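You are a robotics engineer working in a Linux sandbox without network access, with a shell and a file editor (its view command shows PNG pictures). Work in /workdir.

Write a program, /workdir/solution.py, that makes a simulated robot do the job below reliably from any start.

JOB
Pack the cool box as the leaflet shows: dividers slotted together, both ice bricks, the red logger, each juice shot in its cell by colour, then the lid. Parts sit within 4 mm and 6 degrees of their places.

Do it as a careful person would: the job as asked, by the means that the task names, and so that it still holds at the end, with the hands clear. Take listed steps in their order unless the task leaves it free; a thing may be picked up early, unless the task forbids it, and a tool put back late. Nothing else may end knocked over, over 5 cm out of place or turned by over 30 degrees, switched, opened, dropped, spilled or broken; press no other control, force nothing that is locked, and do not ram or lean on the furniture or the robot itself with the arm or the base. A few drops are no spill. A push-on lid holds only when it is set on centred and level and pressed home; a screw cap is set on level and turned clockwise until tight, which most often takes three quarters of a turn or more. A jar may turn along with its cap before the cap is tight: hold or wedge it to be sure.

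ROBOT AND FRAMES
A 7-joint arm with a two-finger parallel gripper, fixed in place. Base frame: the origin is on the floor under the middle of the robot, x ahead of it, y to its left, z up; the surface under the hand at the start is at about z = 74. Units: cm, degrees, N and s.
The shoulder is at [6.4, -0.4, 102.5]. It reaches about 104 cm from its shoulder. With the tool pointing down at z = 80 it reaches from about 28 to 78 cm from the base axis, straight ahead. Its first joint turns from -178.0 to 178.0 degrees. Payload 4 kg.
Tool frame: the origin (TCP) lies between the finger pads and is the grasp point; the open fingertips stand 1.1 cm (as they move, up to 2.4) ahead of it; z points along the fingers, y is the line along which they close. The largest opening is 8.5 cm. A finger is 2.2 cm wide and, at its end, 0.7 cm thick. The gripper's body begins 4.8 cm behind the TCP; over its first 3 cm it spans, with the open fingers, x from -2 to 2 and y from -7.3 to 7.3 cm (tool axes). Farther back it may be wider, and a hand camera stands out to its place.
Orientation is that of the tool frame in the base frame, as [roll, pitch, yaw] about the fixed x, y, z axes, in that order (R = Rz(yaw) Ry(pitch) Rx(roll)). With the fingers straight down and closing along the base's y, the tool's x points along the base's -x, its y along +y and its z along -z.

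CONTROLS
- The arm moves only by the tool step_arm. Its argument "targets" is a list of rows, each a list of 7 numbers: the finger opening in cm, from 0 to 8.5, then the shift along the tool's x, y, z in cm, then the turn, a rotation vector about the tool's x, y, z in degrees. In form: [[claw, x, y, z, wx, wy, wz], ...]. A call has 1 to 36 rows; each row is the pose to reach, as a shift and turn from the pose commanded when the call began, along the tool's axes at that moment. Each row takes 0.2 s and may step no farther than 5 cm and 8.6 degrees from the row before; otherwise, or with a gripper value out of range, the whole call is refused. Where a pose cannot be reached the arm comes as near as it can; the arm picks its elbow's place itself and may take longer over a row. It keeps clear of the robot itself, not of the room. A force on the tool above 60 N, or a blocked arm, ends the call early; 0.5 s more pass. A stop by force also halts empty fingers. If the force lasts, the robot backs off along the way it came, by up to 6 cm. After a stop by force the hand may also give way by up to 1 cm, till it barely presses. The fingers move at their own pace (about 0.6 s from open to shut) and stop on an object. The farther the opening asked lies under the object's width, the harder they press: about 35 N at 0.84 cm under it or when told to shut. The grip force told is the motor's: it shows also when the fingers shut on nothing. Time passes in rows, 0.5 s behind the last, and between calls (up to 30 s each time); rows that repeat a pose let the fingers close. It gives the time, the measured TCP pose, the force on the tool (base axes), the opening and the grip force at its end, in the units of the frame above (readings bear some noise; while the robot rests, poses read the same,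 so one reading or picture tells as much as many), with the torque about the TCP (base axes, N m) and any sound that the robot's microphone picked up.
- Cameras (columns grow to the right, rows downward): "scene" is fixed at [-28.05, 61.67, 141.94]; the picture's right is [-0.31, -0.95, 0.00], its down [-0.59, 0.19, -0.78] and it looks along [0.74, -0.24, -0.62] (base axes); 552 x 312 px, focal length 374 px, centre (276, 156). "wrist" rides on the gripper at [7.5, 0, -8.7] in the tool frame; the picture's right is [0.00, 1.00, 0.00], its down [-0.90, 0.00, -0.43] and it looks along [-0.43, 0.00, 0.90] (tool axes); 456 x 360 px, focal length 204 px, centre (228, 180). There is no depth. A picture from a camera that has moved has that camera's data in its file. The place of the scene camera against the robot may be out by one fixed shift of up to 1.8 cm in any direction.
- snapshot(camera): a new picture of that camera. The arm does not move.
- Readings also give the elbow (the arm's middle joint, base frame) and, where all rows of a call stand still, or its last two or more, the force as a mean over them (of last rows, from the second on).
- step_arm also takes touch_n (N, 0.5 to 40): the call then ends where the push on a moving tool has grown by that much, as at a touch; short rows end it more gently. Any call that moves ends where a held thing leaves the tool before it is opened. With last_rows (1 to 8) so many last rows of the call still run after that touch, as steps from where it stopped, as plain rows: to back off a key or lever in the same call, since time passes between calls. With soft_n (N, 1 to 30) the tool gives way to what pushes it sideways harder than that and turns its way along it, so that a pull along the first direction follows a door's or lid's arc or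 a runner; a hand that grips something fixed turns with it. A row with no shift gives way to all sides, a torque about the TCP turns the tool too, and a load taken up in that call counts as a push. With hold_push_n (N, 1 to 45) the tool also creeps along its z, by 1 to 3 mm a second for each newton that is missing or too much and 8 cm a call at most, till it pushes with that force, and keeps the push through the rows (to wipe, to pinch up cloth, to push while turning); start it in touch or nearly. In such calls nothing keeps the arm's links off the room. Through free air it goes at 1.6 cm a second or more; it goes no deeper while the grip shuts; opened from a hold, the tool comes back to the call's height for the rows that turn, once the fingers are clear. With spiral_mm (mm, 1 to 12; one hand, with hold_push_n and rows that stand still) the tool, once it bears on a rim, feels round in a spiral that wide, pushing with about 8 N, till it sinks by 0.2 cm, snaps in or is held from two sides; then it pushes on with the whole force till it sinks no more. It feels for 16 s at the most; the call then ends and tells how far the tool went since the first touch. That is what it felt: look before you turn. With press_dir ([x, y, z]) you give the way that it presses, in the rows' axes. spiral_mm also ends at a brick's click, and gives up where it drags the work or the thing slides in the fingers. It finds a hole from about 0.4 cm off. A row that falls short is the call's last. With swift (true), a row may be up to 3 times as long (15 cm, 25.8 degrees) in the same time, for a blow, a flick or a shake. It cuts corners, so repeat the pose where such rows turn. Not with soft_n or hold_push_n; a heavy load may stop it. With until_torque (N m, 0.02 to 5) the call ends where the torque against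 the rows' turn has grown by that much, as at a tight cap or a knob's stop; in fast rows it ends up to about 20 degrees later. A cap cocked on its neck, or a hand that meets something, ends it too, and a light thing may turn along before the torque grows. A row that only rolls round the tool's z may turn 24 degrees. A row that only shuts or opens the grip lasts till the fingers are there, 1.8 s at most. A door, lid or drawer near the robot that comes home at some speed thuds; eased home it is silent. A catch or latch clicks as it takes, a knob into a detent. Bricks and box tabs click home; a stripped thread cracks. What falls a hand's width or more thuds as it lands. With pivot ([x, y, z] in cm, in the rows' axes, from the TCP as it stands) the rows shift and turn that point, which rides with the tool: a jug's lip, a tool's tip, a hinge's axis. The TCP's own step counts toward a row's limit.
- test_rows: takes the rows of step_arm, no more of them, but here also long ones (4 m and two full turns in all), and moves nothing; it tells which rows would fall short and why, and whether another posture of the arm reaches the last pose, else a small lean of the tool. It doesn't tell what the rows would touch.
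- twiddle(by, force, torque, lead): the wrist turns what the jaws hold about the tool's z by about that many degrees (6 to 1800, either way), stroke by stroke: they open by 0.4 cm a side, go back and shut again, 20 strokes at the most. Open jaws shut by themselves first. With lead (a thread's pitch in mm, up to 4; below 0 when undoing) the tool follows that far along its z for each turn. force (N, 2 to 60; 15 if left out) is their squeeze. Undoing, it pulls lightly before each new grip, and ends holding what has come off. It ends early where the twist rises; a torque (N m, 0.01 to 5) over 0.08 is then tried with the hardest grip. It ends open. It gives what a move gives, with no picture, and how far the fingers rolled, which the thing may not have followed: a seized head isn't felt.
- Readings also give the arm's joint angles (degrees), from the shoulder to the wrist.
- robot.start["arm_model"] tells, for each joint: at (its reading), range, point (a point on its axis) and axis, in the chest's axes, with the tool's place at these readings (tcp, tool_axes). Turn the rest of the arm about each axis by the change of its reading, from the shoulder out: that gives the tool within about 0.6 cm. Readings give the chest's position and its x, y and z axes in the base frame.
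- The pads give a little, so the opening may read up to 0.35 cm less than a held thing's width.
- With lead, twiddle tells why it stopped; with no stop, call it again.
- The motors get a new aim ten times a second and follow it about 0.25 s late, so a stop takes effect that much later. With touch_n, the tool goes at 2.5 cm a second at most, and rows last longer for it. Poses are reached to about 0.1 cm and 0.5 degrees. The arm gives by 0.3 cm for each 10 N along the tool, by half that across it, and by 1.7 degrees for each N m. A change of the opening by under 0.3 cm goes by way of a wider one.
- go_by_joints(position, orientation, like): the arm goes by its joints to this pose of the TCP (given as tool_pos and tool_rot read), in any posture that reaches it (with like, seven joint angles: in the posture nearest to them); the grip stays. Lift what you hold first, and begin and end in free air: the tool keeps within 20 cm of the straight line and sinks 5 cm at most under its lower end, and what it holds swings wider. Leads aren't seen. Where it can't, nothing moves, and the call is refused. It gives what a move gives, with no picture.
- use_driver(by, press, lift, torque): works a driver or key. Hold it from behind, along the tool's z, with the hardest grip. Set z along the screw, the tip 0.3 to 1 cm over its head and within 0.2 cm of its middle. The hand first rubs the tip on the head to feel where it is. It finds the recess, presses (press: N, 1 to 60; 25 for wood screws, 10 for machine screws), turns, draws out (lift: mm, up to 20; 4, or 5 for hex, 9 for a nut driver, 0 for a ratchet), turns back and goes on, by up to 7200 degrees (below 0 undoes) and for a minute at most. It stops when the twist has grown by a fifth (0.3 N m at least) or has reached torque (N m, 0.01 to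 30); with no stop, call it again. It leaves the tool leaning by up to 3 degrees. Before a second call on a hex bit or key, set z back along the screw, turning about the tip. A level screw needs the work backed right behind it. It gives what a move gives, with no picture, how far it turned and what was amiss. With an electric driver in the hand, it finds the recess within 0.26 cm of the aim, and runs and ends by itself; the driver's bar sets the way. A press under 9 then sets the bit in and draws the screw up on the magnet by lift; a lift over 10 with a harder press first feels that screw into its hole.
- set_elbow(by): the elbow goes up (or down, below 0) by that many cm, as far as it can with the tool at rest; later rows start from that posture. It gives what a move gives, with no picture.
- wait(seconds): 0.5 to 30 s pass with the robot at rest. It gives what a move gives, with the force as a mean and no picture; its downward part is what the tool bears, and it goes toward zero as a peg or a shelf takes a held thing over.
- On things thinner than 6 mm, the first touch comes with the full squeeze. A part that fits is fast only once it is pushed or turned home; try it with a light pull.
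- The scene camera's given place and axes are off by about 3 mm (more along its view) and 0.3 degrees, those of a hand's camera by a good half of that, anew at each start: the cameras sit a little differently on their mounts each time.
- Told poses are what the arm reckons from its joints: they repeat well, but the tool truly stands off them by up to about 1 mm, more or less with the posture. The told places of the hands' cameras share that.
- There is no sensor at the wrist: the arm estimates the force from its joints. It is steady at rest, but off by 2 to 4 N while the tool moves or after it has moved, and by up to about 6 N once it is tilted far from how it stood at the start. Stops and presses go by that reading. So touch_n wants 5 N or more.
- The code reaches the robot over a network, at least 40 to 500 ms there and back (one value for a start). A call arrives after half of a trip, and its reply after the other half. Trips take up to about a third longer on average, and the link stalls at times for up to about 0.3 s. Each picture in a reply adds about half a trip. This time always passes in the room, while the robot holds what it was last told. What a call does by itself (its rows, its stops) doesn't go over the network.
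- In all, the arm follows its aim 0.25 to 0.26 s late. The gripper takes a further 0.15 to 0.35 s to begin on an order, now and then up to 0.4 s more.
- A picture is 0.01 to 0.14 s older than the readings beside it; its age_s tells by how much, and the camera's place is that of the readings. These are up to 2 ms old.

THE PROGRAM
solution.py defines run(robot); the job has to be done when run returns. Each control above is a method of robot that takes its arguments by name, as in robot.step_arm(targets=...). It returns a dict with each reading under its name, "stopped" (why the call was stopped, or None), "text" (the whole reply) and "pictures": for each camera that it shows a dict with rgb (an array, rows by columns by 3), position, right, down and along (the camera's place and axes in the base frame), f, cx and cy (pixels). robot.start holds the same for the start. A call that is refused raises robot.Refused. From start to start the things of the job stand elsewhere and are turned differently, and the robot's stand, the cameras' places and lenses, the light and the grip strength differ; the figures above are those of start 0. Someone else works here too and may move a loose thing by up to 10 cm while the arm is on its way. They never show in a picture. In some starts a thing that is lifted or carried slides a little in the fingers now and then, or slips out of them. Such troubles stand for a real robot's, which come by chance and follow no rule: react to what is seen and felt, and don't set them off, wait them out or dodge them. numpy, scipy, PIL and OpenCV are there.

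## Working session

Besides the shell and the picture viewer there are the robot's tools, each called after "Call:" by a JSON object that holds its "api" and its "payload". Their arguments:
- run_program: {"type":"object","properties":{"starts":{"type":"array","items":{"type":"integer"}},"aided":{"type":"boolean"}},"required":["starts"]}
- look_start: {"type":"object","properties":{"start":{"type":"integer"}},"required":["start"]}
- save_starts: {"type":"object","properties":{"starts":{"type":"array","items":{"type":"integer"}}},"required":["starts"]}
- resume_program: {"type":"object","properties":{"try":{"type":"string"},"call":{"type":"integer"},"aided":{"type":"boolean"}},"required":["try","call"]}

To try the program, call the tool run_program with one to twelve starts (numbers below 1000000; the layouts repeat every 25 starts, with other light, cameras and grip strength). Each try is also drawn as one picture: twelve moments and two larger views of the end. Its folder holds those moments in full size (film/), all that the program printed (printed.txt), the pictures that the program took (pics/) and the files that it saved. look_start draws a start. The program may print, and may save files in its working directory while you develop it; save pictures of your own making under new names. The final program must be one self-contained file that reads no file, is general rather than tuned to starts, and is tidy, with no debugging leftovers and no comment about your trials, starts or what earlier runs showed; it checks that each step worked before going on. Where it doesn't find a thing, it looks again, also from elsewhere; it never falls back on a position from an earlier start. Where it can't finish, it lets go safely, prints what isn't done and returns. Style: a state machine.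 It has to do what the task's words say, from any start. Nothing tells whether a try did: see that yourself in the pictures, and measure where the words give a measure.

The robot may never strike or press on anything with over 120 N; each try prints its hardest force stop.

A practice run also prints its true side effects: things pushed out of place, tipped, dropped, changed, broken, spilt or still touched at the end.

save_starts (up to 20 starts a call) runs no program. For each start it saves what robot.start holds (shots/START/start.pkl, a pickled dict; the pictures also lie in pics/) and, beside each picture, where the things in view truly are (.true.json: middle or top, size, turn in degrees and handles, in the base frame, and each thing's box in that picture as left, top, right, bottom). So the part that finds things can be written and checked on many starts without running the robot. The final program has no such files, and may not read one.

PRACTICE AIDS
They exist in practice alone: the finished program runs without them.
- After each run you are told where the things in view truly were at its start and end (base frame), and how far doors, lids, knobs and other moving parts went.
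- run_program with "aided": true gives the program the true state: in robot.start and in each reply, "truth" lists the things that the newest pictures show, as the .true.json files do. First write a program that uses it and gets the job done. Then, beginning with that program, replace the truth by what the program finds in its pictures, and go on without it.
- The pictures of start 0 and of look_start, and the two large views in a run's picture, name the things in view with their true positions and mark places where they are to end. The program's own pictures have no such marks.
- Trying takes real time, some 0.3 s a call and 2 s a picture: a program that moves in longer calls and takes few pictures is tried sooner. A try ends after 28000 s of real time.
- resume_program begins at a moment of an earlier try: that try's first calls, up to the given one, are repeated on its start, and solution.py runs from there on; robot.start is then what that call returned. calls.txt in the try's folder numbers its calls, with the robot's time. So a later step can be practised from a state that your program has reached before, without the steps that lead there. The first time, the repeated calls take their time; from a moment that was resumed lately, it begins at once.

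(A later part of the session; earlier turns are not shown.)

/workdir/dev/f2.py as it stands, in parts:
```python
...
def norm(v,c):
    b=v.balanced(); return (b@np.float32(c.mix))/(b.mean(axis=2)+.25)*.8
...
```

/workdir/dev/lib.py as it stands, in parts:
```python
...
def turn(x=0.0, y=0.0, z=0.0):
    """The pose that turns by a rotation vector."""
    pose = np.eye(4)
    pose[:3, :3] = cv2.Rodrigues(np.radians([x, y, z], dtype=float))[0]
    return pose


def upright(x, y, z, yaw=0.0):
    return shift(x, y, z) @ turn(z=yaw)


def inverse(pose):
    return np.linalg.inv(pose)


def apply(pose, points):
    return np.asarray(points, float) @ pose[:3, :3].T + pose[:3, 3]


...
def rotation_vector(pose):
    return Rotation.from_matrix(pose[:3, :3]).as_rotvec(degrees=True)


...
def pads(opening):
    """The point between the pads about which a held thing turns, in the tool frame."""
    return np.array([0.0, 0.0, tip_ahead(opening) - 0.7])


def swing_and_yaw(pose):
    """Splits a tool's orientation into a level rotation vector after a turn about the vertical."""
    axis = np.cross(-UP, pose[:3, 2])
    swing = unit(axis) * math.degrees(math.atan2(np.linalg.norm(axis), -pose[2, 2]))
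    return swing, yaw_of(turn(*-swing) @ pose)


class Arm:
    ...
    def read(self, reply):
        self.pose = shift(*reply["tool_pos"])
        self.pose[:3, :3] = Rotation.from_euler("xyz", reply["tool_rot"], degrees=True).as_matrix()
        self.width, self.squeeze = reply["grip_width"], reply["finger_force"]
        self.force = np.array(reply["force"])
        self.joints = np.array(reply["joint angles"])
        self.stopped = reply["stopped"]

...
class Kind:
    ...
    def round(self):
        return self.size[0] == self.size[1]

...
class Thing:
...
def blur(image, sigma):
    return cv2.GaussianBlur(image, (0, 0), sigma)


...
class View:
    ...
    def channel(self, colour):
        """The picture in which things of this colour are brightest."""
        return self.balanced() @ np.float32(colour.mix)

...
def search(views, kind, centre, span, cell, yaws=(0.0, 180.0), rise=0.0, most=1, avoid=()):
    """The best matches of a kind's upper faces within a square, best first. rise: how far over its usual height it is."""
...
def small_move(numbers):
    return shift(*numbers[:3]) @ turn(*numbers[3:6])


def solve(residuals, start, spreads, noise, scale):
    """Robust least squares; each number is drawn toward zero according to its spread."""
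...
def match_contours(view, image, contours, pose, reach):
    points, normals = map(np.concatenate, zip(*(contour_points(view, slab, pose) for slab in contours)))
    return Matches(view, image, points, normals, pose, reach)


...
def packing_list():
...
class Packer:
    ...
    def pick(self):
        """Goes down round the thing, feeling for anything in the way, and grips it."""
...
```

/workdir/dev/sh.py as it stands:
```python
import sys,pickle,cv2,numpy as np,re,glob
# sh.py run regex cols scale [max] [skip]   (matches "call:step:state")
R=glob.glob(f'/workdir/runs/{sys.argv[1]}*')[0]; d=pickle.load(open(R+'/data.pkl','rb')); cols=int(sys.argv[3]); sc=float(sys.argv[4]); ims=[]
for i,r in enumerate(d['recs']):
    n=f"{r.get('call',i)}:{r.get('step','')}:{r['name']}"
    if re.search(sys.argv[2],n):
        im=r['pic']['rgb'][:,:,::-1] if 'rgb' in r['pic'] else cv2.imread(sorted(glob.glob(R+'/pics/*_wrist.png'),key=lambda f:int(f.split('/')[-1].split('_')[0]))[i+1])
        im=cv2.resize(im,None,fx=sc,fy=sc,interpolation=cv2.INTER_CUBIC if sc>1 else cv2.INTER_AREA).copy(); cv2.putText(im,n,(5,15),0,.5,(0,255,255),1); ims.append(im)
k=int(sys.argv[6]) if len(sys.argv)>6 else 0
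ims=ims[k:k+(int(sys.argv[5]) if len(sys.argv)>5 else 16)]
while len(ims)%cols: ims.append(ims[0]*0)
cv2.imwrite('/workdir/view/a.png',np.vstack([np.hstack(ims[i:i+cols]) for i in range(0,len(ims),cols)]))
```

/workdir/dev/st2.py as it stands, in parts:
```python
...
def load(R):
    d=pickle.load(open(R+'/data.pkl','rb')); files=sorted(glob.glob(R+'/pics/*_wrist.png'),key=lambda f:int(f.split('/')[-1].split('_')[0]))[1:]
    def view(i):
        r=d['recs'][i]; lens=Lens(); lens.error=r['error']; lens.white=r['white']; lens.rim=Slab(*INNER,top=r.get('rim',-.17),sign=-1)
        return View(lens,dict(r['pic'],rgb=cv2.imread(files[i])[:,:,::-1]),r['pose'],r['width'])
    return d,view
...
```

```bash
cd /workdir && cat > dev/st7.py <<'E'
import sys,glob,re,numpy as np
num=r'\s*(-?[\d.]+)'
for f in sorted(sum([glob.glob(f'runs/{p}*/log.txt') for p in sys.argv[1:]],[])):
    L=open(f).read().split('\n'); out=[]; seen=set()
    for i,l in enumerate(L):
        m=re.match(r'ALIGN (\d+) short',l)
        if m and m[1] not in seen:
            seen.add(m[1])
            a=re.search(r'div ([\d.]+) d\['+num+r'.*err\['+num+num+r'.*tilt([\d.]+)',L[i+1])
            left=next((re.search(r'left (-?[\d.]+)',x)[1] for x in L[i:i+14] if 'left' in x),'?')
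            if a: out.append(f's{a[1]} d{float(a[2]):+.2f} e{float(a[3]):+.2f} t{float(a[5]):4.1f} L{left:5}')
    print(f[5:17],' | '.join(out))
E
python3 dev/st7.py 041 044; python3 - <<'E'
import pickle,numpy as np
d=pickle.load(open('/workdir/runs/044_start414/data.pkl','rb'))
from scipy.spatial.transform import Rotation as R
print(d['recs'][-1]['error'][:3,3].round(3),R.from_matrix(d['recs'][-1]['error'][:3,:3]).as_rotvec(degrees=True).round(3),d['recs'][-1]['rim'])
for r in d['recs'][:40]:
    T=[u for u in r['truth'] if 'long' in u['name']]
    if T and r['call']>30: print(r['call'],r['name'],T[0]['centre'],T[0]['tilt'],end='; ')
E
```

```text
041_start400 s0.41 d+0.28 e+0.49 t 0.1 L3.11  | s0.86 d+0.32 e+0.32 t 0.1 L-0.00 | s0.85 d+0.30 e+0.41 t 0.1 L0.05 
041_start401 s0.34 d-0.39 e-0.47 t 0.3 L0.02  | s0.75 d-0.18 e-0.28 t 0.1 L0.02  | s0.98 d-0.02 e-0.15 t 0.3 L-0.02
041_start402 s0.75 d-0.15 e-0.12 t 1.0 L-0.01 | s0.69 d-0.26 e-0.16 t 8.0 L0.67  | s0.72 d+0.30 e+0.44 t 0.3 L0.03 
041_start403 s0.75 d+0.14 e+0.12 t 0.1 L-0.04 | s0.97 d+0.01 e+0.09 t 4.8 L0.04  | s0.76 d+0.08 e+0.13 t 0.3 L0.01 
041_start404 s0.82 d+0.08 e-0.13 t 0.1 L-0.02 | s0.75 d-0.44 e-0.44 t 0.1 L0.27  | s0.91 d-0.10 e-0.21 t 0.4 L-0.00
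041_start405 s0.68 d+0.15 e+0.19 t 0.3 L0.00  | s0.92 d-0.00 e+0.11 t 0.2 L0.02  | s0.81 d+0.15 e+0.28 t 0.1 L-0.00
041_start406 s0.76 d+0.21 e+0.21 t 0.2 L0.01  | s0.65 d+0.21 e+0.12 t 0.2 L0.21  | s0.74 d+0.22 e+0.29 t 0.1 L0.36 
041_start407 s0.78 d-0.40 e-0.35 t 0.1 L0.29  | s0.55 d+0.05 e+0.22 t 0.1 L3.24  | s0.75 d-0.31 e-0.35 t 0.4 L-0.00
041_start408 s0.67 d+0.25 e+0.23 t 0.4 L0.49  | s1.00 d-0.00 e+0.19 t 3.9 L0.68  | s0.68 d+0.29 e+0.21 t 0.3 L0.52 
041_start409 s0.98 d-0.03 e-0.03 t 0.2 L0.02  | s0.97 d-0.10 e-0.13 t 6.4 L0.06  | s0.76 d-0.36 e-0.37 t 0.2 L0.02 
041_start410 s0.95 d+0.08 e+0.05 t 5.4 L-0.01 | s0.95 d+0.02 e+0.02 t11.9 L1.47  | s0.95 d-0.01 e+0.02 t 0.2 L0.01 
041_start411 s0.82 d-0.10 e-0.06 t 0.1 L0.01  | s1.00 d-0.05 e-0.00 t 0.3 L0.02  | s0.87 d-0.09 e-0.02 t 0.1 L0.02 
044_start412 s0.80 d-0.25 e-0.17 t 0.1 L0.22  | s0.78 d-0.29 e-0.27 t 0.2 L0.52  | s0.82 d-0.17 e-0.28 t 0.2 L0.01 
044_start413 s0.96 d-0.01 e-0.02 t 3.4 L0.03  | s0.96 d-0.02 e-0.06 t 9.5 L1.11  | s0.86 d-0.14 e-0.19 t 0.1 L0.01 
044_start414 s0.75 d+0.22 e+0.18 t 7.6 L3.51  | s0.83 d+0.21 e+0.18 t14.5 L4.29 
044_start415 s0.89 d-0.14 e-0.13 t 0.2 L0.02  | s0.94 d+0.01 e+0.03 t 0.1 L0.01  | s0.90 d-0.07 e-0.06 t 0.2 L0.01 
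044_start416 s0.97 d-0.00 e-0.08 t 0.3 L-0.01 | s0.98 d+0.05 e-0.00 t 5.7 L0.02  | s0.80 d+0.07 e+0.10 t 0.2 L0.01 
044_start417 s0.96 d-0.02 e+0.02 t 2.4 L0.01  | s1.00 d-0.04 e-0.01 t 7.6 L0.76  | s0.88 d-0.05 e-0.03 t 0.1 L0.01 
044_start418 s0.75 d-0.08 e-0.09 t 0.4 L0.02  | s0.75 d-0.21 e-0.19 t 0.4 L-0.02 | s0.80 d-0.15 e-0.16 t 0.2 L0.01 
044_start419 s0.72 d-0.32 e-0.21 t 0.2 L-0.01 | s0.80 d-0.48 e-0.39 t 0.5 L0.25  | s0.75 d-0.38 e-0.36 t 0.5 L0.00 
044_start420 s0.82 d-0.25 e-0.16 t 5.0 L-0.00 | s0.77 d-0.40 e-0.32 t11.5 L4.12  | s0.70 d+0.08 e+0.29 t 0.1 L-0.02
044_start421 s0.80 d-0.02 e-0.03 t 0.2 L0.02  | s0.75 d+0.04 e-0.02 t 0.2 L0.01  | s1.00 d+0.01 e+0.00 t 0.1 L0.01 
044_start422 s0.78 d-0.15 e-0.21 t 0.2 L-0.01 | s0.41 d-0.10 e-0.12 t 0.3 L-0.02 | s0.75 d-0.18 e-0.26 t 0.3 L0.01 
044_start423 s0.83 d-0.03 e-0.14 t 0.1 L0.01  | s0.93 d+0.12 e+0.07 t 0.2 L0.01  | s0.83 d-0.13 e-0.16 t 0.2 L0.07 
[-0.265 -0.062 -0.157] [-0.061 -0.171 -0.021] -0.1776719710546076
37 check [59.3, 51.5, 78.7] 0; 39 check [59.3, 51.5, 78.7] 0; 41 locate [59.3, 51.5, 78.7] 0; 44 aim [59.3, 51.5, 78.7] 0; 50 align [59.3, 51.5, 78.7] 0; 62 align [59.4, 51.6, 78.7] 0; 74 align [59.4, 51.6, 78.7] 0; 87 align [59.6, 51.7, 78.7] 0; 95 check [59.8, 51.7, 78.7] 0; 97 check [59.8, 51.7, 78.7] 0; 99 locate [59.8, 51.7, 78.7] 0; 102 aim [59.8, 51.7, 78.7] 0; 108 align [59.8, 51.7, 78.7] 0; 120 align [59.9, 51.7, 78.7] 0; 132 align [60.0, 51.7, 78.7] 0; 144 align [60.2, 52.2, 82.4] 2; 157 align [60.2, 52.1, 82.4] 3; 169 align [59.9, 51.6, 82.4] 3; 180 align [60.0, 51.3, 82.4] 4; 192 align [60.1, 51.2, 82.4] 4; 204 align [60.1, 51.3, 82.4] 4; 216 align [60.0, 51.4, 82.4] 4; 227 survey [60.1, 51.6, 82.3] 4; 229 survey [60.1, 51.6, 82.3] 4; 231 survey [60.1, 51.6, 82.3] 4; 233 survey [60.1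, 51.6, 82.3] 4; 235 survey [60.1, 51.6, 82.3] 4; 237 survey [60.1, 51.6, 82.3] 4; 239 survey [60.1, 51.6, 82.3] 4; 
```

```bash
cd /workdir && python3 dev/sh.py 044_start414 '^(50|108|144|156):' 2 1.6 4
```

```text
(no output)
```

View /workdir/view/a.png

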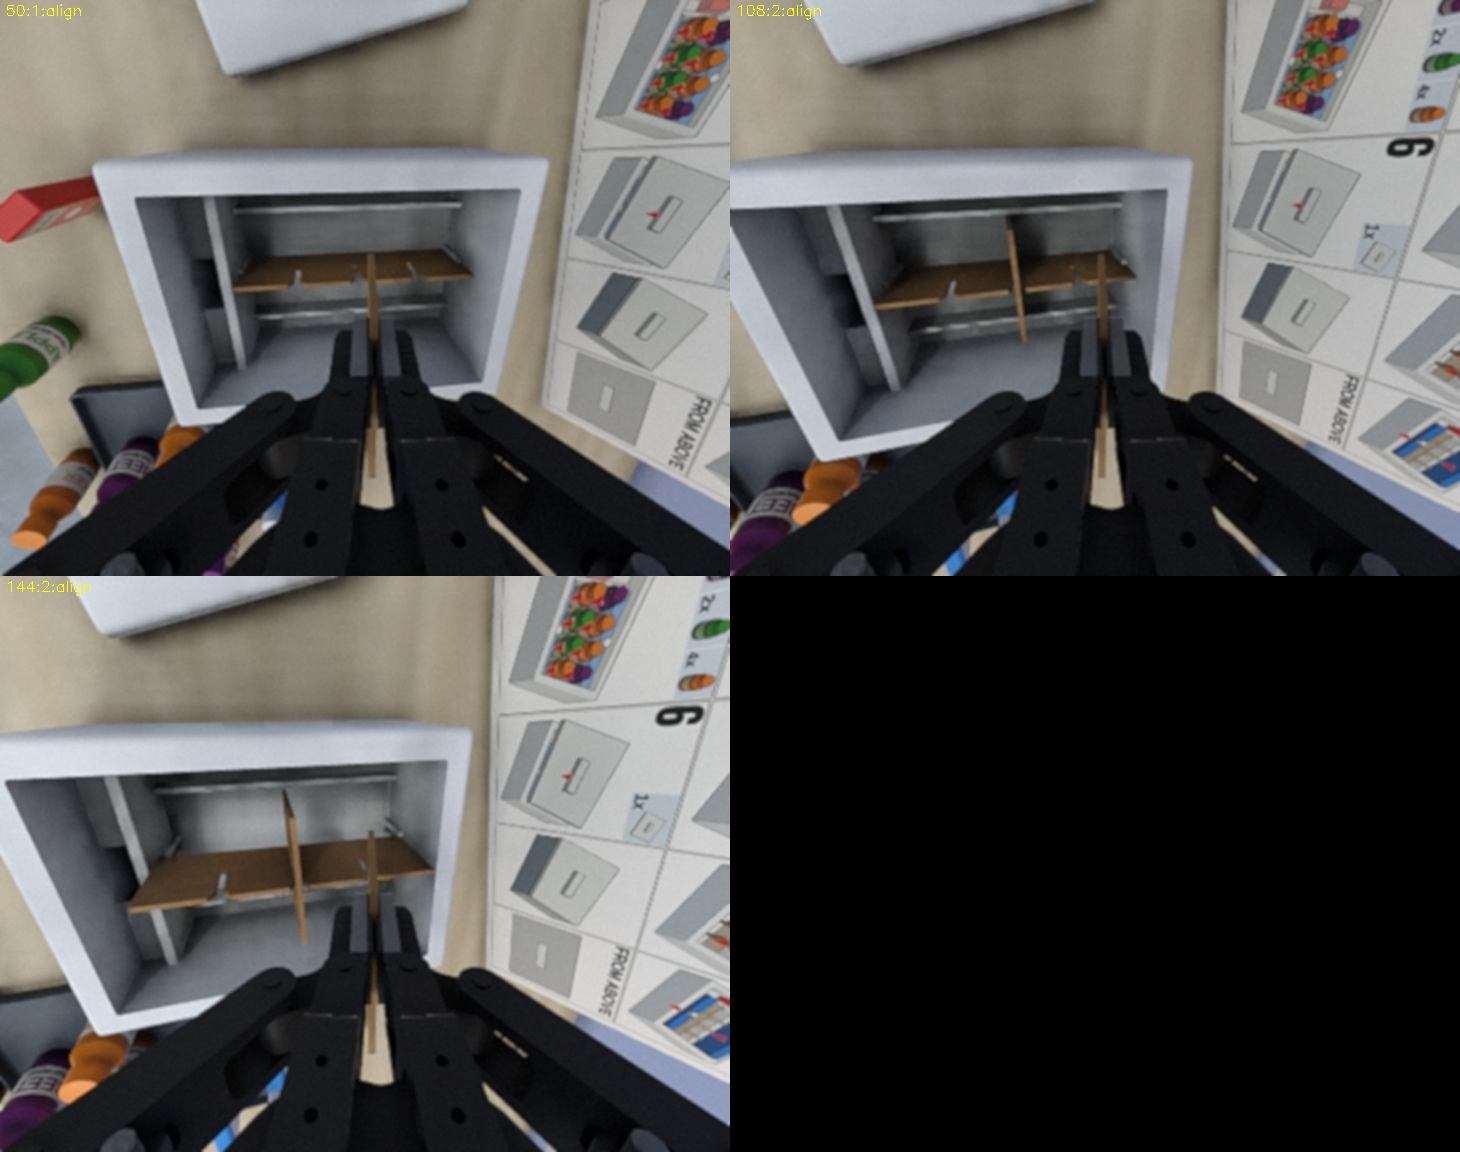

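```bash
cd /workdir && cat > dev/st8.py <<'E'
import sys,glob,re,numpy as np
num=r'\s*(-?[\d.]+)'
S={}
for f in sorted(glob.glob('runs/0[2-4]*/log.txt')):
    L=open(f).read().split('\n'); prev=''
    for i,l in enumerate(L):
        m=re.match(r'ALIGN (\d+) (\w+ ?\w*)',l)
        if m:
            for x in L[i+1:i+12]:
                if re.match('[A-Z]',x): break
                a=re.match(r'\s+slide \['+num+num+num+r'\s*\]'+num,x)
                if a:
                    v=np.array([float(t) for t in a.groups()]); k=int(m[1]); name='long' if k==0 else 'short' if k<4 else 'brick' if k<6 else 'logger' if k==6 else 'shot' if k<15 else 'lid'
                    S.setdefault(name,[]).append((f[5:17],l.split('call')[1].split()[0],v))
for n,A in S.items():
    big=[a for a in A if np.linalg.norm(a[2][:3])>.25 or abs(a[2][3])>2]
    print(n,len(A),'big',len(big))
    if n in('short','long'):
        for a in big: print('   ',*a)
E
python3 dev/st8.py; ls dev; sed -n 1,30p dev/st5.py
```

```text
long 64 big 6
    023_start18/ 27 [ 0.03  0.04 -0.6   0.7 ]
    023_start9/l 37 [ 0.01 -0.28  0.03 -0.4 ]
    026_start204 31 [-0.23 -0.09  0.07 -0.1 ]
    030_start221 53 [  0.14  -0.03  -0.68 -12.7 ]
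    041_start403 36 [-0.02  0.32  0.01 -0.3 ]
    044_start417 30 [ 0.02 -0.05 -1.56  0.6 ]
short 291 big 78
    021_start1/l 76 [ 0.04  0.07 -0.19  3.  ]
    021_start1/l 113 [-0.15 -0.03 -0.29  3.  ]
    021_start1/l 133 [0.08 0.09 0.08 3.7 ]
    021_start1/l 211 [ 0.1  -0.01 -0.37  0.4 ]
    021_start2/l 110 [ 0.18  0.1  -0.41  3.9 ]
    023_start13/ 52 [-0.17  0.11 -0.28  2.  ]
    023_start9/l 61 [-0.04 -0.07 -0.27  2.6 ]
    024_start106 88 [ 0.07 -0.04 -0.37  3.6 ]
    029_start201 73 [-1.00e-02 -4.00e-02 -2.00e-02  8.97e+01]
    029_start201 85 [-5.00e-02  2.00e-02 -3.00e-02  8.96e+01]
    029_start201 97 [-4.00e-02 -1.00e-02 -1.90e-01  9.24e+01]
    029_start201 110 [ 5.00e-02 -1.00e-02  1.00e-02  8.91e+01]
    029_start201 123 [2.00e-02 4.00e-02 1.00e-02 8.78e+01]
    029_start201 135 [-5.00e-02 -2.00e-02 -2.00e-02  8.76e+01]
    029_start201 148 [ 0.00e+00 -3.00e-02  2.00e-02  8.72e+01]
    029_start201 161 [-2.00e-02 -2.00e-02 -5.00e-02  8.73e+01]
    029_start201 174 [ 0.0e+00  1.0e-02 -6.0e-02  8.7e+01]
    029_start201 186 [-4.00e-02  5.00e-02 -2.00e-02  8.68e+01]
    029_start201 289 [ 6.000e-02 -1.300e-01  1.000e-02  1.797e+02]
    029_start201 301 [-1.000e-02 -3.000e-02 -3.000e-02  1.799e+02]
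    029_start201 313 [-7.000e-02 -4.000e-02  1.100e-01  1.799e+02]
    029_start201 325 [7.000e-02 8.000e-02 2.000e-02 1.799e+02]
    029_start201 337 [ 2.000e-02  4.000e-02 -6.000e-02  1.796e+02]
    029_start201 349 [-4.000e-02 -9.000e-02  3.000e-02  1.797e+02]
    029_start201 361 [ 7.000e-02  6.000e-02 -5.000e-02  1.799e+02]
    029_start201 373 [-6.000e-02 -6.000e-02  1.000e-02  1.799e+02]
    029_start201 385 [3.0e-02 1.0e-01 0.0e+00 1.8e+02]
    029_start201 397 [ 0.000e+00 -4.000e-02 -4.000e-02  1.799e+02]
    029_start201 433 [ 1.000e-02 -9.000e-02 -3.000e-02  1.799e+02]
    029_start201 445 [ 8.000e-02 -0.000e+00  5.000e-02  1.798e+02]
    029_start201 457 [-6.000e-02 -2.000e-02 -5.000e-02  1.798e+02]
    029_start201 469 [-2.000e-02  2.000e-02  7.000e-02  1.799e+02]
    029_start201 481 [ 4.000e-02 -4.000e-02 -7.000e-02  1.799e+02]
    029_start201 493 [9.000e-02 4.000e-02 2.300e-01 1.779e+02]
    029_start201 505 [-6.000e-02 -3.000e-02 -0.000e+00  1.798e+02]
    029_start201 517 [ 4.000e-02  3.000e-02 -2.000e-02  1.794e+02]
    029_start201 529 [-1.000e-02 -5.000e-02 -2.000e-02  1.794e+02]
    029_start201 541 [-4.000e-02  1.400e-01 -6.000e-02  1.795e+02]
    029_start201 580 [ 1.000e-02 -3.000e-02  5.000e-02  1.798e+02]
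    029_start201 593 [ 0.000e+00 -5.000e-02 -1.700e-01  1.792e+02]
    029_start201 605 [3.000e-02 2.000e-02 4.000e-02 1.793e+02]
    029_start201 617 [-1.000e-02 -4.000e-02  6.000e-02  1.795e+02]
    029_start201 629 [ 5.000e-02  6.000e-02 -1.100e-01  1.789e+02]
    029_start201 641 [-5.000e-02  0.000e+00 -1.000e-02  1.786e+02]
    029_start201 653 [-4.000e-02 -0.000e+00 -7.000e-02  1.786e+02]
    029_start201 665 [-0.000e+00  4.000e-02 -1.000e-02  1.787e+02]
    029_start201 677 [ 8.000e-02 -7.000e-02 -2.000e-02  1.787e+02]
    029_start201 689 [-6.000e-02  1.000e-02  8.000e-02  1.787e+02]
    029_start201 725 [-2.000e-02 -0.000e+00 -1.000e-02  1.799e+02]
    029_start201 737 [ 3.000e-02 -8.000e-02  7.000e-02  1.799e+02]
    029_start201 749 [ 0.000e+00  1.000e-01 -5.000e-02  1.799e+02]
    029_start201 761 [-1.000e-02 -1.100e-01 -1.000e-02  1.799e+02]
    029_start201 773 [ 2.000e-02  2.000e-02 -2.000e-02  1.799e+02]
    029_start201 785 [-5.000e-02  2.000e-02  6.000e-02  1.796e+02]
    029_start201 797 [ 1.300e-01 -1.000e-02 -3.200e-01  1.768e+02]
    029_start201 809 [ 7.000e-02 -3.000e-02 -1.000e-01  1.746e+02]
    029_start201 821 [-6.000e-02  3.000e-02  7.000e-02  1.776e+02]
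    029_start201 833 [-9.000e-02  9.000e-02  7.000e-02  1.779e+02]
    029_start201 872 [-1.000e-01 -7.000e-02  1.000e-02  1.799e+02]
    029_start201 884 [ 3.000e-02 -4.000e-02 -6.000e-02  1.798e+02]
    029_start201 896 [-0.0e+00 -0.0e+00  8.0e-02  1.8e+02]
    029_start201 908 [ 1.000e-02 -2.000e-02  0.000e+00  1.799e+02]
    029_start201 920 [ 1.0e-02  5.0e-02 -0.0e+00  1.8e+02]
    029_start201 932 [-1.000e-02  6.000e-02 -1.000e-02  1.797e+02]
    029_start201 944 [ 3.000e-02 -5.000e-02 -1.000e-02  1.797e+02]
    029_start201 956 [-1.000e-02 -3.000e-02 -2.000e-02  1.797e+02]
    029_start201 968 [-7.000e-02  2.000e-02  2.000e-02  1.798e+02]
    029_start201 980 [5.000e-02 4.000e-02 7.000e-02 1.798e+02]
    029_start201 1029 [-4.000e-02 -8.000e-02 -3.000e-02  1.799e+02]
    029_start201 1045 [-4.000e-02  3.200e-01  3.000e-02  1.699e+02]
    041_start400 53 [-0.22  0.19 -0.04 -0.2 ]
    041_start400 149 [-0.14  0.28  0.01 -0.3 ]
    041_start407 75 [ 0.21  0.1  -0.28  3.9 ]
    041_start408 80 [-0.19  0.11 -0.4   2.1 ]
    041_start408 113 [ 0.12 -0.05 -0.3   3.9 ]
    044_start412 73 [ 0.1  -0.01 -0.25  3.7 ]
    044_start415 76 [ 0.23 -0.07  0.07 -0.3 ]
    044_start415 98 [ 0.24 -0.21  0.02 -0.2 ]
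brick 94 big 3
logger 47 big 4
shot 327 big 11
lid 93 big 16
__pycache__
ba.pkl
base.py
build.py
c1.py
cal.pkl
cal1.py
cal2.py
cal3.py
clean_v1.py
col.py
d1.py
ed.py
f0.py
f1.py
f2.py
f3.py
f4.py
f5.py
f6.py
inj1.py
inj2.py
inj3.py
inj4.py
inj5.py
inj6.py
inj7.py
inj8.py
inj9.py
kin.py
lib.py
log.py
m1.py
m2.py
m3.py
m4.py
meas.py
mont.py
mt.py
p0.pkl
p1.py
p2.py
p3.py
p4.py
r1.py
r2.py
r3.py
r4.py
res.py
res1.py
sh.py
smoke.sh
src_v1
st1.py
st2.py
st3.py
st4.py
st5.py
st6.py
st7.py
st8.py
t1.py
t2.py
t3.py
t4.py
t5.py
t6.py
t7.py
t8.py
u.py
u1.py
u2.py
u3.py
u4.py
u5.py
u6.py
u7.py
u8.py
u9.py
v1.py
x1.py
x2.py
x3.py
x4.py
from st2 import *
steps=packing_list(); rows=[]
for R in sorted(sum([glob.glob(f'/workdir/runs/{a}*') for a in sys.argv[1:]],[])):
    d,view=load(R); recs=d['recs']; cps=d['cps']
    i0=[i for i,r in enumerate(recs) if r['name']=='locate'][0]
    vs=[view(i) for i in range(i0)]; lens=vs[0].lens; lens.error=np.eye(4); lens.white=recs[i0]['white']
    for v in vs: v.lens=lens
    calibrate(lens,vs[:-3]); b=calibrate(lens,vs,Thing(BOX,recs[i0]['box'])); sunk=b.place[2]-85.4
    rim=(Slab(*INNER,top=sunk,sign=-1),); sc=[]
    for i,r in enumerate(recs):
        if r['name'] not in('align','check') or r['step']>14: continue
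        if r['name']=='check' and recs[i+1]['name']!='check': continue
        B=[u for u in r['truth'] if 'white cool box' in u['name']]
        if not B: continue
        T=upright(*B[0]['centre'][:2],85.4,yaw_of(r['box'])+wrap(B[0]['yaw']-yaw_of(r['box']),180)); st=steps[r['step']]
        out=[]
        for new in 0,1:
            V=[view(i)]+([view(i+1)] if r['name']=='check' else [])
            for v in V:
                if new: v.lens=lens
                if r['name']=='align': v.hide(apply(r['pose']@inverse(r['grasp']),st.kind.corners),4)
            f=fit(V,Thing(BOX,r['box']),[.4,.4,0,0,0,1.5],reaches=(7,4,2.5,1.5,1.5),contours=rim if new else None)
            out+=[*apply(inverse(T)@f.pose,st.place[:3,3])[:2]-st.place[:2,3],f.score]
        g=0 if r['step']==0 else 1 if r['step']<4 else 4 if r['step']<6 else 6 if r['step']==6 else 7
        rows.append((r['name']=='check',g,*out)); sc.append(out[5])
    print(R[-3:],round(sunk,2),round(np.mean(sc),2),round(min(sc),2),end=' | ')
rows=np.array(rows); print()
for c in 0,1:
  for g in 0,1,4,6,7:
    a=rows[(rows[:,0]==c)&(rows[:,1]==g)]; f=lambda v:f'{v[:,:2].mean(0)}±{v[:,:2].std(0)} max {np.abs(v[:,:2]).max(0)} score {v[:,2].mean():.2f}/{v[:,2].min():.2f}'
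```

```bash
cd /workdir && cat > dev/st9.py <<'E'
import sys,glob,re,numpy as np
num=r'\s*(-?[\d.]+)'
for f in sorted(sum([glob.glob(f'runs/{p}*/log.txt') for p in sys.argv[1:]],[])):
    L=open(f).read().split('\n')
    for i,l in enumerate(L):
        if re.match(r'ALIGN 0 long',l):
            a=[re.search(r'divi ([\d.]+) d\['+num*3+r'.*err\['+num*3,L[i+k]) for k in (1,2)]
            left=next((re.search(r'left (-?[\d.]+)',x)[1] for x in L[i:i+14] if 'left' in x),'?')
            print(f[5:17],*[f's{m[1]} d({m[2]},{m[4]}) e({m[5]},{m[7]}) |' for m in a],'L',left); break
E
python3 dev/st9.py 041 044; cat dev/st2.py | head -30
```

```text
041_start400 s0.97 d(0.02,-0.29) e(0.11,-0.29) | s0.97 d(0.02,-0.29) e(0.11,-0.29) | L -0.00
041_start401 s0.91 d(0.04,-0.1) e(-0.04,-0.1) | s0.91 d(0.04,-0.1) e(-0.04,-0.1) | L -0.04
041_start402 s0.92 d(-0.13,-0.24) e(0.02,-0.33) | s0.92 d(-0.13,-0.24) e(0.02,-0.33) | L -0.04
041_start403 s0.96 d(-0.05,-0.07) e(-0.01,-0.08) | s0.96 d(-0.05,-0.07) e(-0.01,-0.08) | L -0.11
041_start404 s0.94 d(0.07,-0.17) e(-0.1,-0.18) | s0.96 d(0.07,-0.17) e(-0.1,-0.18) | L 0.01
041_start405 s0.94 d(0.07,-0.05) e(-0.05,-0.03) | s0.95 d(0.07,-0.05) e(-0.05,-0.03) | L 0.05
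041_start406 s0.79 d(-0.01,-1.37) e(0.07,-1.18) | s0.78 d(0.05,-0.88) e(0.13,-0.69) | L -0.06
041_start407 s0.97 d(-0.05,-0.1) e(-0.01,-0.14) | s0.97 d(-0.05,-0.1) e(-0.01,-0.14) | L -0.00
041_start408 s0.97 d(-0.02,-0.15) e(0.03,-0.13) | s0.97 d(-0.02,-0.15) e(0.03,-0.13) | L -0.02
041_start409 s0.87 d(0.01,-0.18) e(0.04,-0.19) | s0.86 d(0.01,-0.18) e(0.04,-0.19) | L -0.06
041_start410 s0.85 d(-0.02,-0.1) e(0.04,-0.14) | s0.90 d(0.14,-0.57) e(0.19,-0.61) | L -0.02
041_start411 s0.95 d(0.03,0.03) e(-0.04,0.02) | s0.95 d(0.03,0.05) e(-0.04,0.05) | L 0.01
044_start412 s0.93 d(-0.05,-0.09) e(0.02,-0.07) | s0.92 d(-0.05,-0.1) e(0.02,-0.08) | L -0.07
044_start413 s0.93 d(-0.01,-0.09) e(0.04,-0.12) | s0.93 d(-0.01,-0.09) e(0.04,-0.12) | L -0.03
044_start414 s0.93 d(0.04,-0.13) e(0.06,-0.18) | s0.93 d(0.16,-0.55) e(0.18,-0.6) | L -0.02
044_start415 s0.86 d(-0.1,-0.05) e(0.08,-0.12) | s0.87 d(-0.1,-0.05) e(0.08,-0.12) | L -0.03
044_start416 s0.94 d(0.03,-0.17) e(0.1,-0.18) | s0.95 d(0.12,-0.48) e(0.19,-0.49) | L 0.00
044_start417 s0.95 d(-0.17,-1.13) e(-0.15,0.43) | s0.97 d(-0.03,-1.63) e(-0.01,-0.07) | L 0.50
044_start418 s0.77 d(-0.04,-0.18) e(-0.09,-0.14) | s0.76 d(0.11,-0.69) e(0.06,-0.64) | L 0.02
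044_start419 s0.84 d(-0.01,-0.12) e(-0.09,-0.21) | s0.89 d(-0.01,-0.12) e(-0.09,-0.21) | L -0.01
044_start420 s0.92 d(0.05,-0.15) e(-0.02,-0.19) | s0.92 d(0.05,-0.15) e(-0.02,-0.19) | L -0.04
044_start421 s0.97 d(0.05,0.06) e(-0.,0.04) | s0.97 d(0.05,0.06) e(0.,0.04) | L 0.71
044_start422 s0.93 d(0.07,-0.07) e(0.01,-0.13) | s0.92 d(0.07,-0.07) e(0.01,-0.13) | L -0.01
044_start423 s0.93 d(-0.03,0.05) e(0.06,0.01) | s0.93 d(-0.03,0.05) e(0.06,0.01) | L 0.04
import sys,glob,pickle,re,numpy as np,cv2
sys.path.insert(0,'/workdir/dev')
from lib import *
np.set_printoptions(precision=2,suppress=True,linewidth=200)
def load(R):
    d=pickle.load(open(R+'/data.pkl','rb')); files=sorted(glob.glob(R+'/pics/*_wrist.png'),key=lambda f:int(f.split('/')[-1].split('_')[0]))[1:]
    def view(i):
        r=d['recs'][i]; lens=Lens(); lens.error=r['error']; lens.white=r['white']; lens.rim=Slab(*INNER,top=r.get('rim',-.17),sign=-1)
        return View(lens,dict(r['pic'],rgb=cv2.imread(files[i])[:,:,::-1]),r['pose'],r['width'])
    return d,view
if __name__=='__main__':
  for R in sorted(sum([glob.glob(f'/workdir/runs/{a}*') for a in sys.argv[1:]],[])):
    d,view=load(R); out=[]
    for i,r in enumerate(d['recs']):
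        if r['name']=='check' and r['step'] in (2,6,9) and d['recs'][i+1]['name']=='check':
            vs=[view(i),view(i+1)]
            b=fit(vs,Thing(BOX,r['box']),[.4,.4,1,0,0,1.5],reaches=(7,4,2.5,1.5,1.5)); out.append((b.score,b.place[2]-85.4))
    T=[u for u in d['recs'][5]['truth'] if 'cool box' in u['name']]
    print(R[-8:],np.array(out).T.round(2).tolist(),'f',d['recs'][0]['pic']['f'],'lens',d['recs'][-1]['error'][:3,3],rotation_vector(d['recs'][-1]['error']),T and (T[0]['size'],T[0]['centre'][2]))
```

```bash
cd /workdir/dev && cat > w1.py <<'E'
from st2 import *
steps=packing_list()
def fit2(views, thing, spreads, frame=None, reaches=(4.0, 2.5, 1.5, 1.5), contours=None, swell=0.5):
    frame = thing.pose if frame is None else frame
    within = inverse(frame) @ thing.pose
    images = [blur(view.channel(thing.kind.colour), 0.6) for view in views]
    numbers = np.zeros(7)
    def errors(numbers):
        return np.concatenate([match.errors(frame @ small_move(numbers) @ within) for match in matches]) - numbers[6]
    for reach in reaches:
        matches = [match_contours(view, image, contours or thing.kind.contours, frame @ small_move(numbers) @ within, reach) for view, image in zip(views, images)]
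        count = sum(len(match.points) for match in matches)
        numbers = solve(errors, numbers, np.maximum([*spreads,swell], 1e-4), 0.25 * math.sqrt(1 + count / 20), max(0.4, reach / 3))
    share = (np.abs(errors(numbers)) < 0.8).sum() / max(12, sum(match.sought for match in matches))
    t=Thing(thing.kind, frame @ small_move(numbers) @ within, share); t.swell=numbers[6]; return t
def cases(runs,ks):
  for R in sorted(sum([glob.glob(f'/workdir/runs/{a}*') for a in runs],[])):
    d,view=load(R); seen=set()
    for i,r in enumerate(d['recs']):
        if r['name']=='align' and r['step'] in ks and r['step'] not in seen:
            seen.add(r['step']); st=steps[r['step']]; held=r['pose']@inverse(r['grasp']); c=apply(held,[0,0,-st.kind.height/2])
            T=[u for u in r['truth'] if np.linalg.norm(u['centre']-c)<2.2]
            if T: yield R[-3:],st,r,view(i),held,T[0]
if __name__=='__main__':
  for ks in ((1,2,3),(0,),(4,5),(6,),range(7,15)):
    rows=[]
    for n,st,r,v,held,T in cases(['041','044'],ks):
        k=st.kind; frame=held@upright(*apply(r['grasp'],pads(v.opening)),swing_and_yaw(r['grasp'])[1])
        out=[Thing(k,held)]+[fit2([v],Thing(k,held),np.array(st.play),frame,contours=k.contours+k.held,swell=s) for s in (0,.5)]
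        ax=(held@turn(z=swing_and_yaw(r['grasp'])[1]))[:3,:3]
        rows.append([ax.T@(t.middle-T['centre']) for t in out]+[[out[1].score,out[2].score,out[2].swell]])
    a=np.array(rows); print(k.name,len(a))
    for j,nm in enumerate(('none','now','swell')): print('  ',nm,a[:,j].mean(0),a[:,j].std(0),'p95',np.percentile(np.abs(a[:,j]),95,axis=0),'max',np.abs(a[:,j]).max(0))
    print('   score,score,swell',a[:,3].mean(0),a[:,3].std(0))
E
python3 w1.py
```

```text
short divider 71
   none [ 0.02 -0.01  0.02] [0.08 0.04 0.09] p95 [0.18 0.09 0.2 ] max [0.21 0.11 0.4 ]
   now [ 0.16 -0.01  0.02] [0.15 0.04 0.09] p95 [0.43 0.09 0.2 ] max [0.49 0.14 0.4 ]
   swell [ 0.17 -0.01  0.02] [0.13 0.04 0.09] p95 [0.4  0.09 0.2 ] max [0.47 0.13 0.4 ]
   score,score,swell [ 0.81  0.81 -0.11] [0.14 0.13 0.21]
long divider 24
   none [ 0.04 -0.01  0.05] [0.07 0.06 0.32] p95 [0.16 0.1  0.18] max [0.18 0.11 1.56]
   now [ 0.01 -0.01 -0.15] [0.06 0.06 0.26] p95 [0.1  0.1  0.41] max [0.15 0.11 1.18]
   swell [ 0.01 -0.01 -0.04] [0.06 0.06 0.35] p95 [0.1  0.1  0.32] max [0.14 0.11 1.58]
   score,score,swell [ 0.91  0.94 -0.23] [0.05 0.04 0.1 ]
ice brick 46
   none [-0.02  0.    0.  ] [0.06 0.05 0.1 ] p95 [0.13 0.09 0.19] max [0.16 0.16 0.38]
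   now [ 0.01  0.01 -0.08] [0.06 0.05 0.08] p95 [0.12 0.09 0.19] max [0.18 0.16 0.23]
   swell [ 0.02  0.01 -0.05] [0.06 0.05 0.07] p95 [0.12 0.1  0.17] max [0.15 0.16 0.19]
   score,score,swell [ 0.92  0.92 -0.19] [0.03 0.03 0.15]
logger 23
   none [ 0.   -0.01 -0.07] [0.07 0.06 0.3 ] p95 [0.11 0.13 0.47] max [0.12 0.14 1.07]
   now [ 0.02 -0.01  0.  ] [0.12 0.06 0.28] p95 [0.23 0.11 0.46] max [0.33 0.12 0.91]
   swell [ 0.04 -0.02  0.  ] [0.08 0.06 0.26] p95 [0.16 0.11 0.22] max [0.24 0.12 1.09]
   score,score,swell [ 0.96  0.96 -0.01] [0.08 0.08 0.46]
orange juice shot 161
   none [-0.01 -0.01 -0.13] [0.07 0.05 0.14] p95 [0.14 0.1  0.35] max [0.21 0.14 0.46]
   now [-0.   -0.   -0.23] [0.11 0.05 0.18] p95 [0.19 0.11 0.51] max [0.28 0.17 0.61]
   swell [-0.01  0.   -0.25] [0.07 0.05 0.16] p95 [0.15 0.11 0.53] max [0.23 0.18 0.63]
   score,score,swell [0.78 0.77 0.05] [0.1  0.1  0.34]
```

```bash
cd /workdir && cat > dev/w2.py <<'E'
import sys,glob,re,numpy as np
np.set_printoptions(precision=2,suppress=True,linewidth=200)
num=r'\s*(-?[\d.]+)'
S={}
for f in sorted(sum([glob.glob(f'runs/{p}*/log.txt') for p in sys.argv[1:]],[])):
    for l in open(f):
        m=re.match(r'\s+final (\d+) \['+num*3,l)
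        if m: S.setdefault(int(m[1]),[]).append([float(m[k]) for k in (2,3,4)])
for k in sorted(S):
    a=np.array(S[k]); print(k,len(a),a.mean(0),a.std(0),'worst',a[np.argmax(np.linalg.norm(a,axis=1))])
E
python3 dev/w2.py 044; python3 dev/w2.py 041 | tail -10; grep -A32 "^AIM 12" runs/044_start421/log.txt | grep -v search | cut -c1-140;  grep -A32 "^AIM 12" runs/044_start419/log.txt | grep -v search | cut -c1-140
```

```text
0 11 [0.02 0.04 0.  ] [0.04 0.06 0.  ] worst [-0.    0.13 -0.  ]
1 11 [0. 0. 0.] [0.07 0.05 0.  ] worst [-0.1   0.11 -0.  ]
2 11 [0.07 0.02 0.  ] [0.06 0.03 0.  ] worst [ 0.17  0.02 -0.  ]
3 11 [-0.03  0.03  0.  ] [0.05 0.08 0.  ] worst [ 0.    0.14 -0.  ]
4 11 [-0.02  0.02  0.  ] [0.07 0.04 0.  ] worst [ 0.15 -0.06  0.  ]
5 11 [-0.04  0.01  0.  ] [0.06 0.04 0.  ] worst [-0.15 -0.01  0.  ]
6 11 [-0.04  0.03  0.  ] [0.07 0.06 0.  ] worst [-0.16 -0.09 -0.  ]
7 6 [ 0.1  -0.07 -0.05] [0.07 0.05 0.  ] worst [ 0.2  -0.09 -0.05]
8 11 [-0.05  0.07 -0.05] [0.06 0.1  0.  ] worst [-0.07  0.22 -0.05]
9 11 [-0.01  0.05 -0.05] [0.11 0.1  0.  ] worst [ 0.15  0.22 -0.05]
10 5 [-0.11 -0.   -0.05] [0.07 0.04 0.  ] worst [-0.19 -0.06 -0.05]
11 11 [-0.07 -0.   -0.05] [0.12 0.04 0.  ] worst [-0.23  0.03 -0.05]
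12 11 [ 0.01 -0.05 -0.05] [0.11 0.18 0.  ] worst [-0.01  0.37 -0.05]
13 11 [ 0.03 -0.01 -0.05] [0.09 0.1  0.  ] worst [ 0.24  0.01 -0.05]
14 11 [-0.07  0.01 -0.05] [0.09 0.05 0.  ] worst [-0.29 -0.09 -0.05]
5 12 [ 0.11 -0.04  0.  ] [0.18 0.04 0.  ] worst [-0.43 -0.07  0.  ]
6 12 [0.01 0.04 0.  ] [0.08 0.09 0.  ] worst [-0.18  0.15 -0.  ]
7 9 [-0.   -0.   -0.05] [0.08 0.09 0.  ] worst [-0.15  0.11 -0.05]
8 12 [-0.04  0.1  -0.05] [0.11 0.08 0.  ] worst [-0.09  0.23 -0.05]
9 12 [ 0.    0.03 -0.05] [0.11 0.09 0.  ] worst [ 0.29  0.14 -0.05]
10 3 [-0.02  0.01 -0.05] [0.07 0.03 0.  ] worst [ 0.08  0.05 -0.05]
11 12 [-0.09 -0.06 -0.05] [0.11 0.05 0.  ] worst [-0.19 -0.14 -0.05]
12 12 [-0.05 -0.04 -0.05] [0.1  0.15 0.  ] worst [-0.2  -0.14 -0.05]
13 12 [ 0.07 -0.06 -0.05] [0.11 0.11 0.  ] worst [ 0.2  -0.25 -0.05]
14 12 [-0.03 -0.09 -0.05] [0.08 0.1  0.  ] worst [-0.04 -0.29 -0.05]
AIM 12 green juice shot call 284 t 586.6
      fit green jui 1.00 d[0.03 0.   0.07][-0. -0. -0.] err[ 0.   -0.01 -0.08] yaw0.0 tilt0.0/0
      fit green jui 1.00 d[-0.   -0.01 -0.  ][-0. -0. -0.] err[ 0.   -0.02 -0.08] yaw0.0 tilt0.0/0
PICK 12 green juice shot call 288 t 593.3
    width 2.73 tilt 10 roll -4 lean 0.2
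CARRY 12 green juice shot call 291 t 599.5
ALIGN 12 green juice shot call 292 t 605.4
      fit green jui 0.79 d[-0.01 -0.1  -0.08][-1.12  0.18  0.  ] err[-0.01 -0.2  -0.2 ] yaw0.0 tilt1.3/1
      fit green jui 0.88 d[-0.01 -0.11 -0.1 ][-1.5   0.72  0.  ] err[-0.04 -0.24 -0.23] yaw0.0 tilt1.8/1
      fit cool box 1.00 d[-0.02 -0.02  0.  ][-0.    0.   -0.06] err[-0.04 -0.08  0.  ] yaw0.2 tilt0.0/0
    slide [ 0.02 -0.02  0.04] 0.7
    held err[-0.01 -0.21 -0.2 ] yaw0.0 tilt1.3/1 w 2.73
INSERT 12 green juice shot call 293 t 605.4
    left -0.00 [0.1 0.2 3.1] lean 0.2
RELEASE 12 green juice shot call 297 t 618.3
CHECK 12 green juice shot call 299 t 621.2
      fit cool box 1.00 d[0.03 0.01 0.  ][-0.    0.    0.05] err[-0.01 -0.07  0.  ] yaw0.2 tilt0.0/0
      fit green jui 0.76 d[ 0.04 -0.05  0.05][ 0. -0.  0.] err[-0.03 -0.04  0.1 ] yaw0.0 tilt0.0/0
    seen 12 [-0.02  0.31  0.05] 0.0
    placed err[-0.01 -0.27  0.05] yaw0.0 tilt0.0/0
CHOOSE 13 green juice shot call 304 t 628.7
LOCATE 13 green juice shot call 304 t 628.7
AIM 13 green juice shot call 306 t 632.3
      fit green jui 0.58 d[-0.02 -0.04 -0.36][-0.  0. -0.] err[ 0.03  0.03 -0.11] yaw0.0 tilt0.0/0
      fit green jui 0.85 d[ 0.01 -0.   -0.  ][-0.  0. -0.] err[ 0.04  0.03 -0.11] yaw0.0 tilt0.0/0
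PICK 13 green juice shot call 310 t 640.5
AIM 12 green juice shot call 286 t 595.3
      fit green jui 0.85 d[0.04 0.   0.04][-0.  0. -0.] err[ 0.03  0.02 -0.11] yaw0.0 tilt0.0/0
      fit green jui 1.00 d[ 0.    0.01 -0.  ][ 0. -0. -0.] err[ 0.04  0.03 -0.11] yaw0.0 tilt0.0/0
PICK 12 green juice shot call 290 t 601.8
    width 2.73 tilt 10 roll 5 lean 0.2
CARRY 12 green juice shot call 293 t 607.9
ALIGN 12 green juice shot call 294 t 612.8
      fit green jui 0.82 d[-0.01  0.04 -0.33][ 0.51 -0.01 -0.  ] err[-0.06  0.16 -0.55] yaw0.0 tilt0.5/0
      fit green jui 0.88 d[-0.02  0.03 -0.34][ 0.66 -0.13  0.  ] err[-0.07  0.17 -0.56] yaw0.0 tilt0.7/0
      fit cool box 1.00 d[ 0.02 -0.   -0.  ][-0.    0.    0.04] err[ 0.03 -0.01 -0.  ] yaw0.2 tilt0.0/0
    slide [0.08 0.07 0.1 ] -0.0
    held err[-0.06  0.17 -0.55] yaw0.0 tilt0.5/0 w 2.73
INSERT 12 green juice shot call 295 t 612.8
    left 0.03 [-0.4  0.5 -0.1] lean 0.2
RELEASE 12 green juice shot call 299 t 625.6
CHECK 12 green juice shot call 301 t 628.7
      fit cool box 1.00 d[-0.03 -0.   -0.  ][-0.    0.   -0.06] err[-0.   -0.01 -0.  ] yaw0.1 tilt0.0/0
      fit green jui 0.81 d[-0.04 -0.01  0.09][ 0. -0.  0.] err[-0.09  0.08  0.14] yaw0.0 tilt0.0/0
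    seen 12 [ 0.12 -0.18  0.09] 0.0
    placed err[-0.22  0.27  0.05] yaw0.0 tilt0.0/0
CHOOSE 13 green juice shot call 306 t 636.1
LOCATE 13 green juice shot call 306 t 636.1
AIM 13 green juice shot call 308 t 639.4
      fit green jui 0.86 d[ 0.09 -0.03  0.05][0. 0. 0.] err[ 0.03  0.   -0.1 ] yaw0.0 tilt0.0/0
      fit green jui 0.98 d[ 0.01  0.02 -0.  ][ 0. -0.  0.] err[ 0.05  0.02 -0.1 ] yaw0.0 tilt0.0/0
PICK 13 green juice shot call 312 t 646.0
```

```bash
cd /workdir/dev && cat > w3.py <<'E'
from w1 import *
import pickle
out={}
for name,ks in (('long',(0,)),('brick',(4,5)),('logger',(6,)),('shot',range(7,15)),('lid',(15,))):
    rows=[]
    for n,st,r,v,held,T in cases(['023','024','026','029','041','044'],ks):
        k=st.kind; frame=held@upright(*apply(r['grasp'],pads(v.opening)),swing_and_yaw(r['grasp'])[1])
        ax=(held@turn(z=swing_and_yaw(r['grasp'])[1])); fits=[Thing(k,held)]
        for s in (0,.5):
            near=fit2([v],Thing(k,held),np.array(st.play),frame,contours=k.contours+k.held,swell=s)
            far=fit2([v],Thing(k,held),2*np.array(st.play),frame,(16.0, 10.0, 6.0, 4.0, 2.5, 1.5, 1.5),k.contours+k.held,swell=s)
            fits+=[near,far]
        rows.append(dict(n=n,call=r['call'],true=apply(inverse(ax),T['centre'])+[0,0,k.height/2],tilt=T['tilt'],lean=math.degrees(math.acos(min(1,held[2,2]))),
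            fits=[(t.score,apply(inverse(ax),t.middle)+[0,0,k.height/2],rotation_vector(inverse(held)@t.pose)@(inverse(held)@ax)[:3,:3],apply(inverse(ax)@t.pose,[0,0,-k.height])+[0,0,k.height]) for t in fits]))
    out[name]=rows
pickle.dump(out,open('w3.pkl','wb'))
E
time python3 w3.py; cat > w4.py <<'E'
import pickle,numpy as np
np.set_printoptions(precision=2,suppress=True,linewidth=200)
D=pickle.load(open('w3.pkl','rb'))
for name,rows in D.items():
    print(name,len(rows))
    for r in rows:
        if abs(r['true'][0])>.25 or abs(r['true'][2])>.55 or abs(r['tilt']-r['lean'])>2:
            F=r['fits']; pick=lambda a,b: b if b[0]>a[0]+.15 else a
            print('  ',r['n'],r['call'],'true',r['true'][[0,2]],f"tilt {r['tilt']}/{r['lean']:.0f}",*[f"| {f[0]:.2f} {f[1][[0,2]]} {f[2][1]:.1f}" for f in (pick(F[1],F[2]),pick(F[3],F[4]))])
E
python3 w4.py
```

```text
Still running in the background as job /tmp/bash_jobs.1000/74e683ddf59f (pid 10995).
```

```bash
cat /tmp/bash_jobs.1000/74e683ddf59f/stdout /tmp/bash_jobs.1000/74e683ddf59f/stderr | cut -c1-150
```

```text
long 55
   t18 28 true [-0.11 -0.6 ] tilt 1/0 | 0.79 [ 0.02 -1.15] 0.0 | 0.82 [ 0.05 -0.1 ] -0.0
   201 40 true [0.07 1.42] tilt 0/0 | 0.87 [0.11 0.8 ] 0.0 | 0.90 [-0.17 -0.29] -0.0
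   417 31 true [-0.02 -1.56] tilt 1/0 | 0.95 [-0.17 -1.13] -0.0 | 0.89 [-0.16  0.02] -0.0
brick 92
logger 46
   408 181 true [-0.04 -1.07] tilt 1/0 | 0.98 [ 0.06 -1.2 ] -0.8 | 1.00 [-0.01 -1.3 ] -1.0
shot 322
lid 46
   t13 386 true [-0.   -0.04] tilt 3/0 | 0.98 [0.03 0.02] -0.0 | 0.98 [0.03 0.01] -0.0
   t16 358 true [ 0.21 -0.01] tilt 3/0 | 0.99 [0.22 0.03] 0.2 | 0.98 [0.22 0.02] 0.2
   100 395 true [ 0.3  -0.02] tilt 3/0 | 0.99 [0.35 0.01] 0.4 | 0.99 [0.35 0.01] 0.4
   103 359 true [ 0.15 -0.01] tilt 5/0 | 0.98 [0.19 0.  ] 0.1 | 0.98 [ 0.19 -0.  ] 0.1
   110 358 true [ 0.03 -0.01] tilt 4/0 | 0.87 [0.25 0.03] 0.1 | 0.72 [-0.39  0.32] -0.8
   114 394 true [-0.04 -0.04] tilt 3/0 | 0.95 [-0.    0.07] 0.2 | 0.92 [-0.01  0.05] 0.2
   400 431 true [0.32 0.06] tilt 4/0 | 0.98 [ 0.23 -0.03] 0.0 | 0.98 [ 0.23 -0.03] 0.0
   402 379 true [0.33 0.13] tilt 0/0 | 0.97 [0.18 0.  ] 0.2 | 0.97 [0.18 0.  ] 0.2
   403 377 true [0.29 0.  ] tilt 5/0 | 0.99 [0.23 0.01] 0.2 | 0.98 [0.23 0.01] 0.2
   410 358 true [0.18 0.07] tilt 3/0 | 0.99 [0.2  0.08] 0.1 | 0.98 [0.2  0.06] 0.1
   413 361 true [ 0.06 -0.12] tilt 3/0 | 0.98 [ 0.08 -0.02] -0.1 | 0.98 [ 0.08 -0.02] -0.1

real	12m9.352s
user	12m0.566s
sys	0m0.890s
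```

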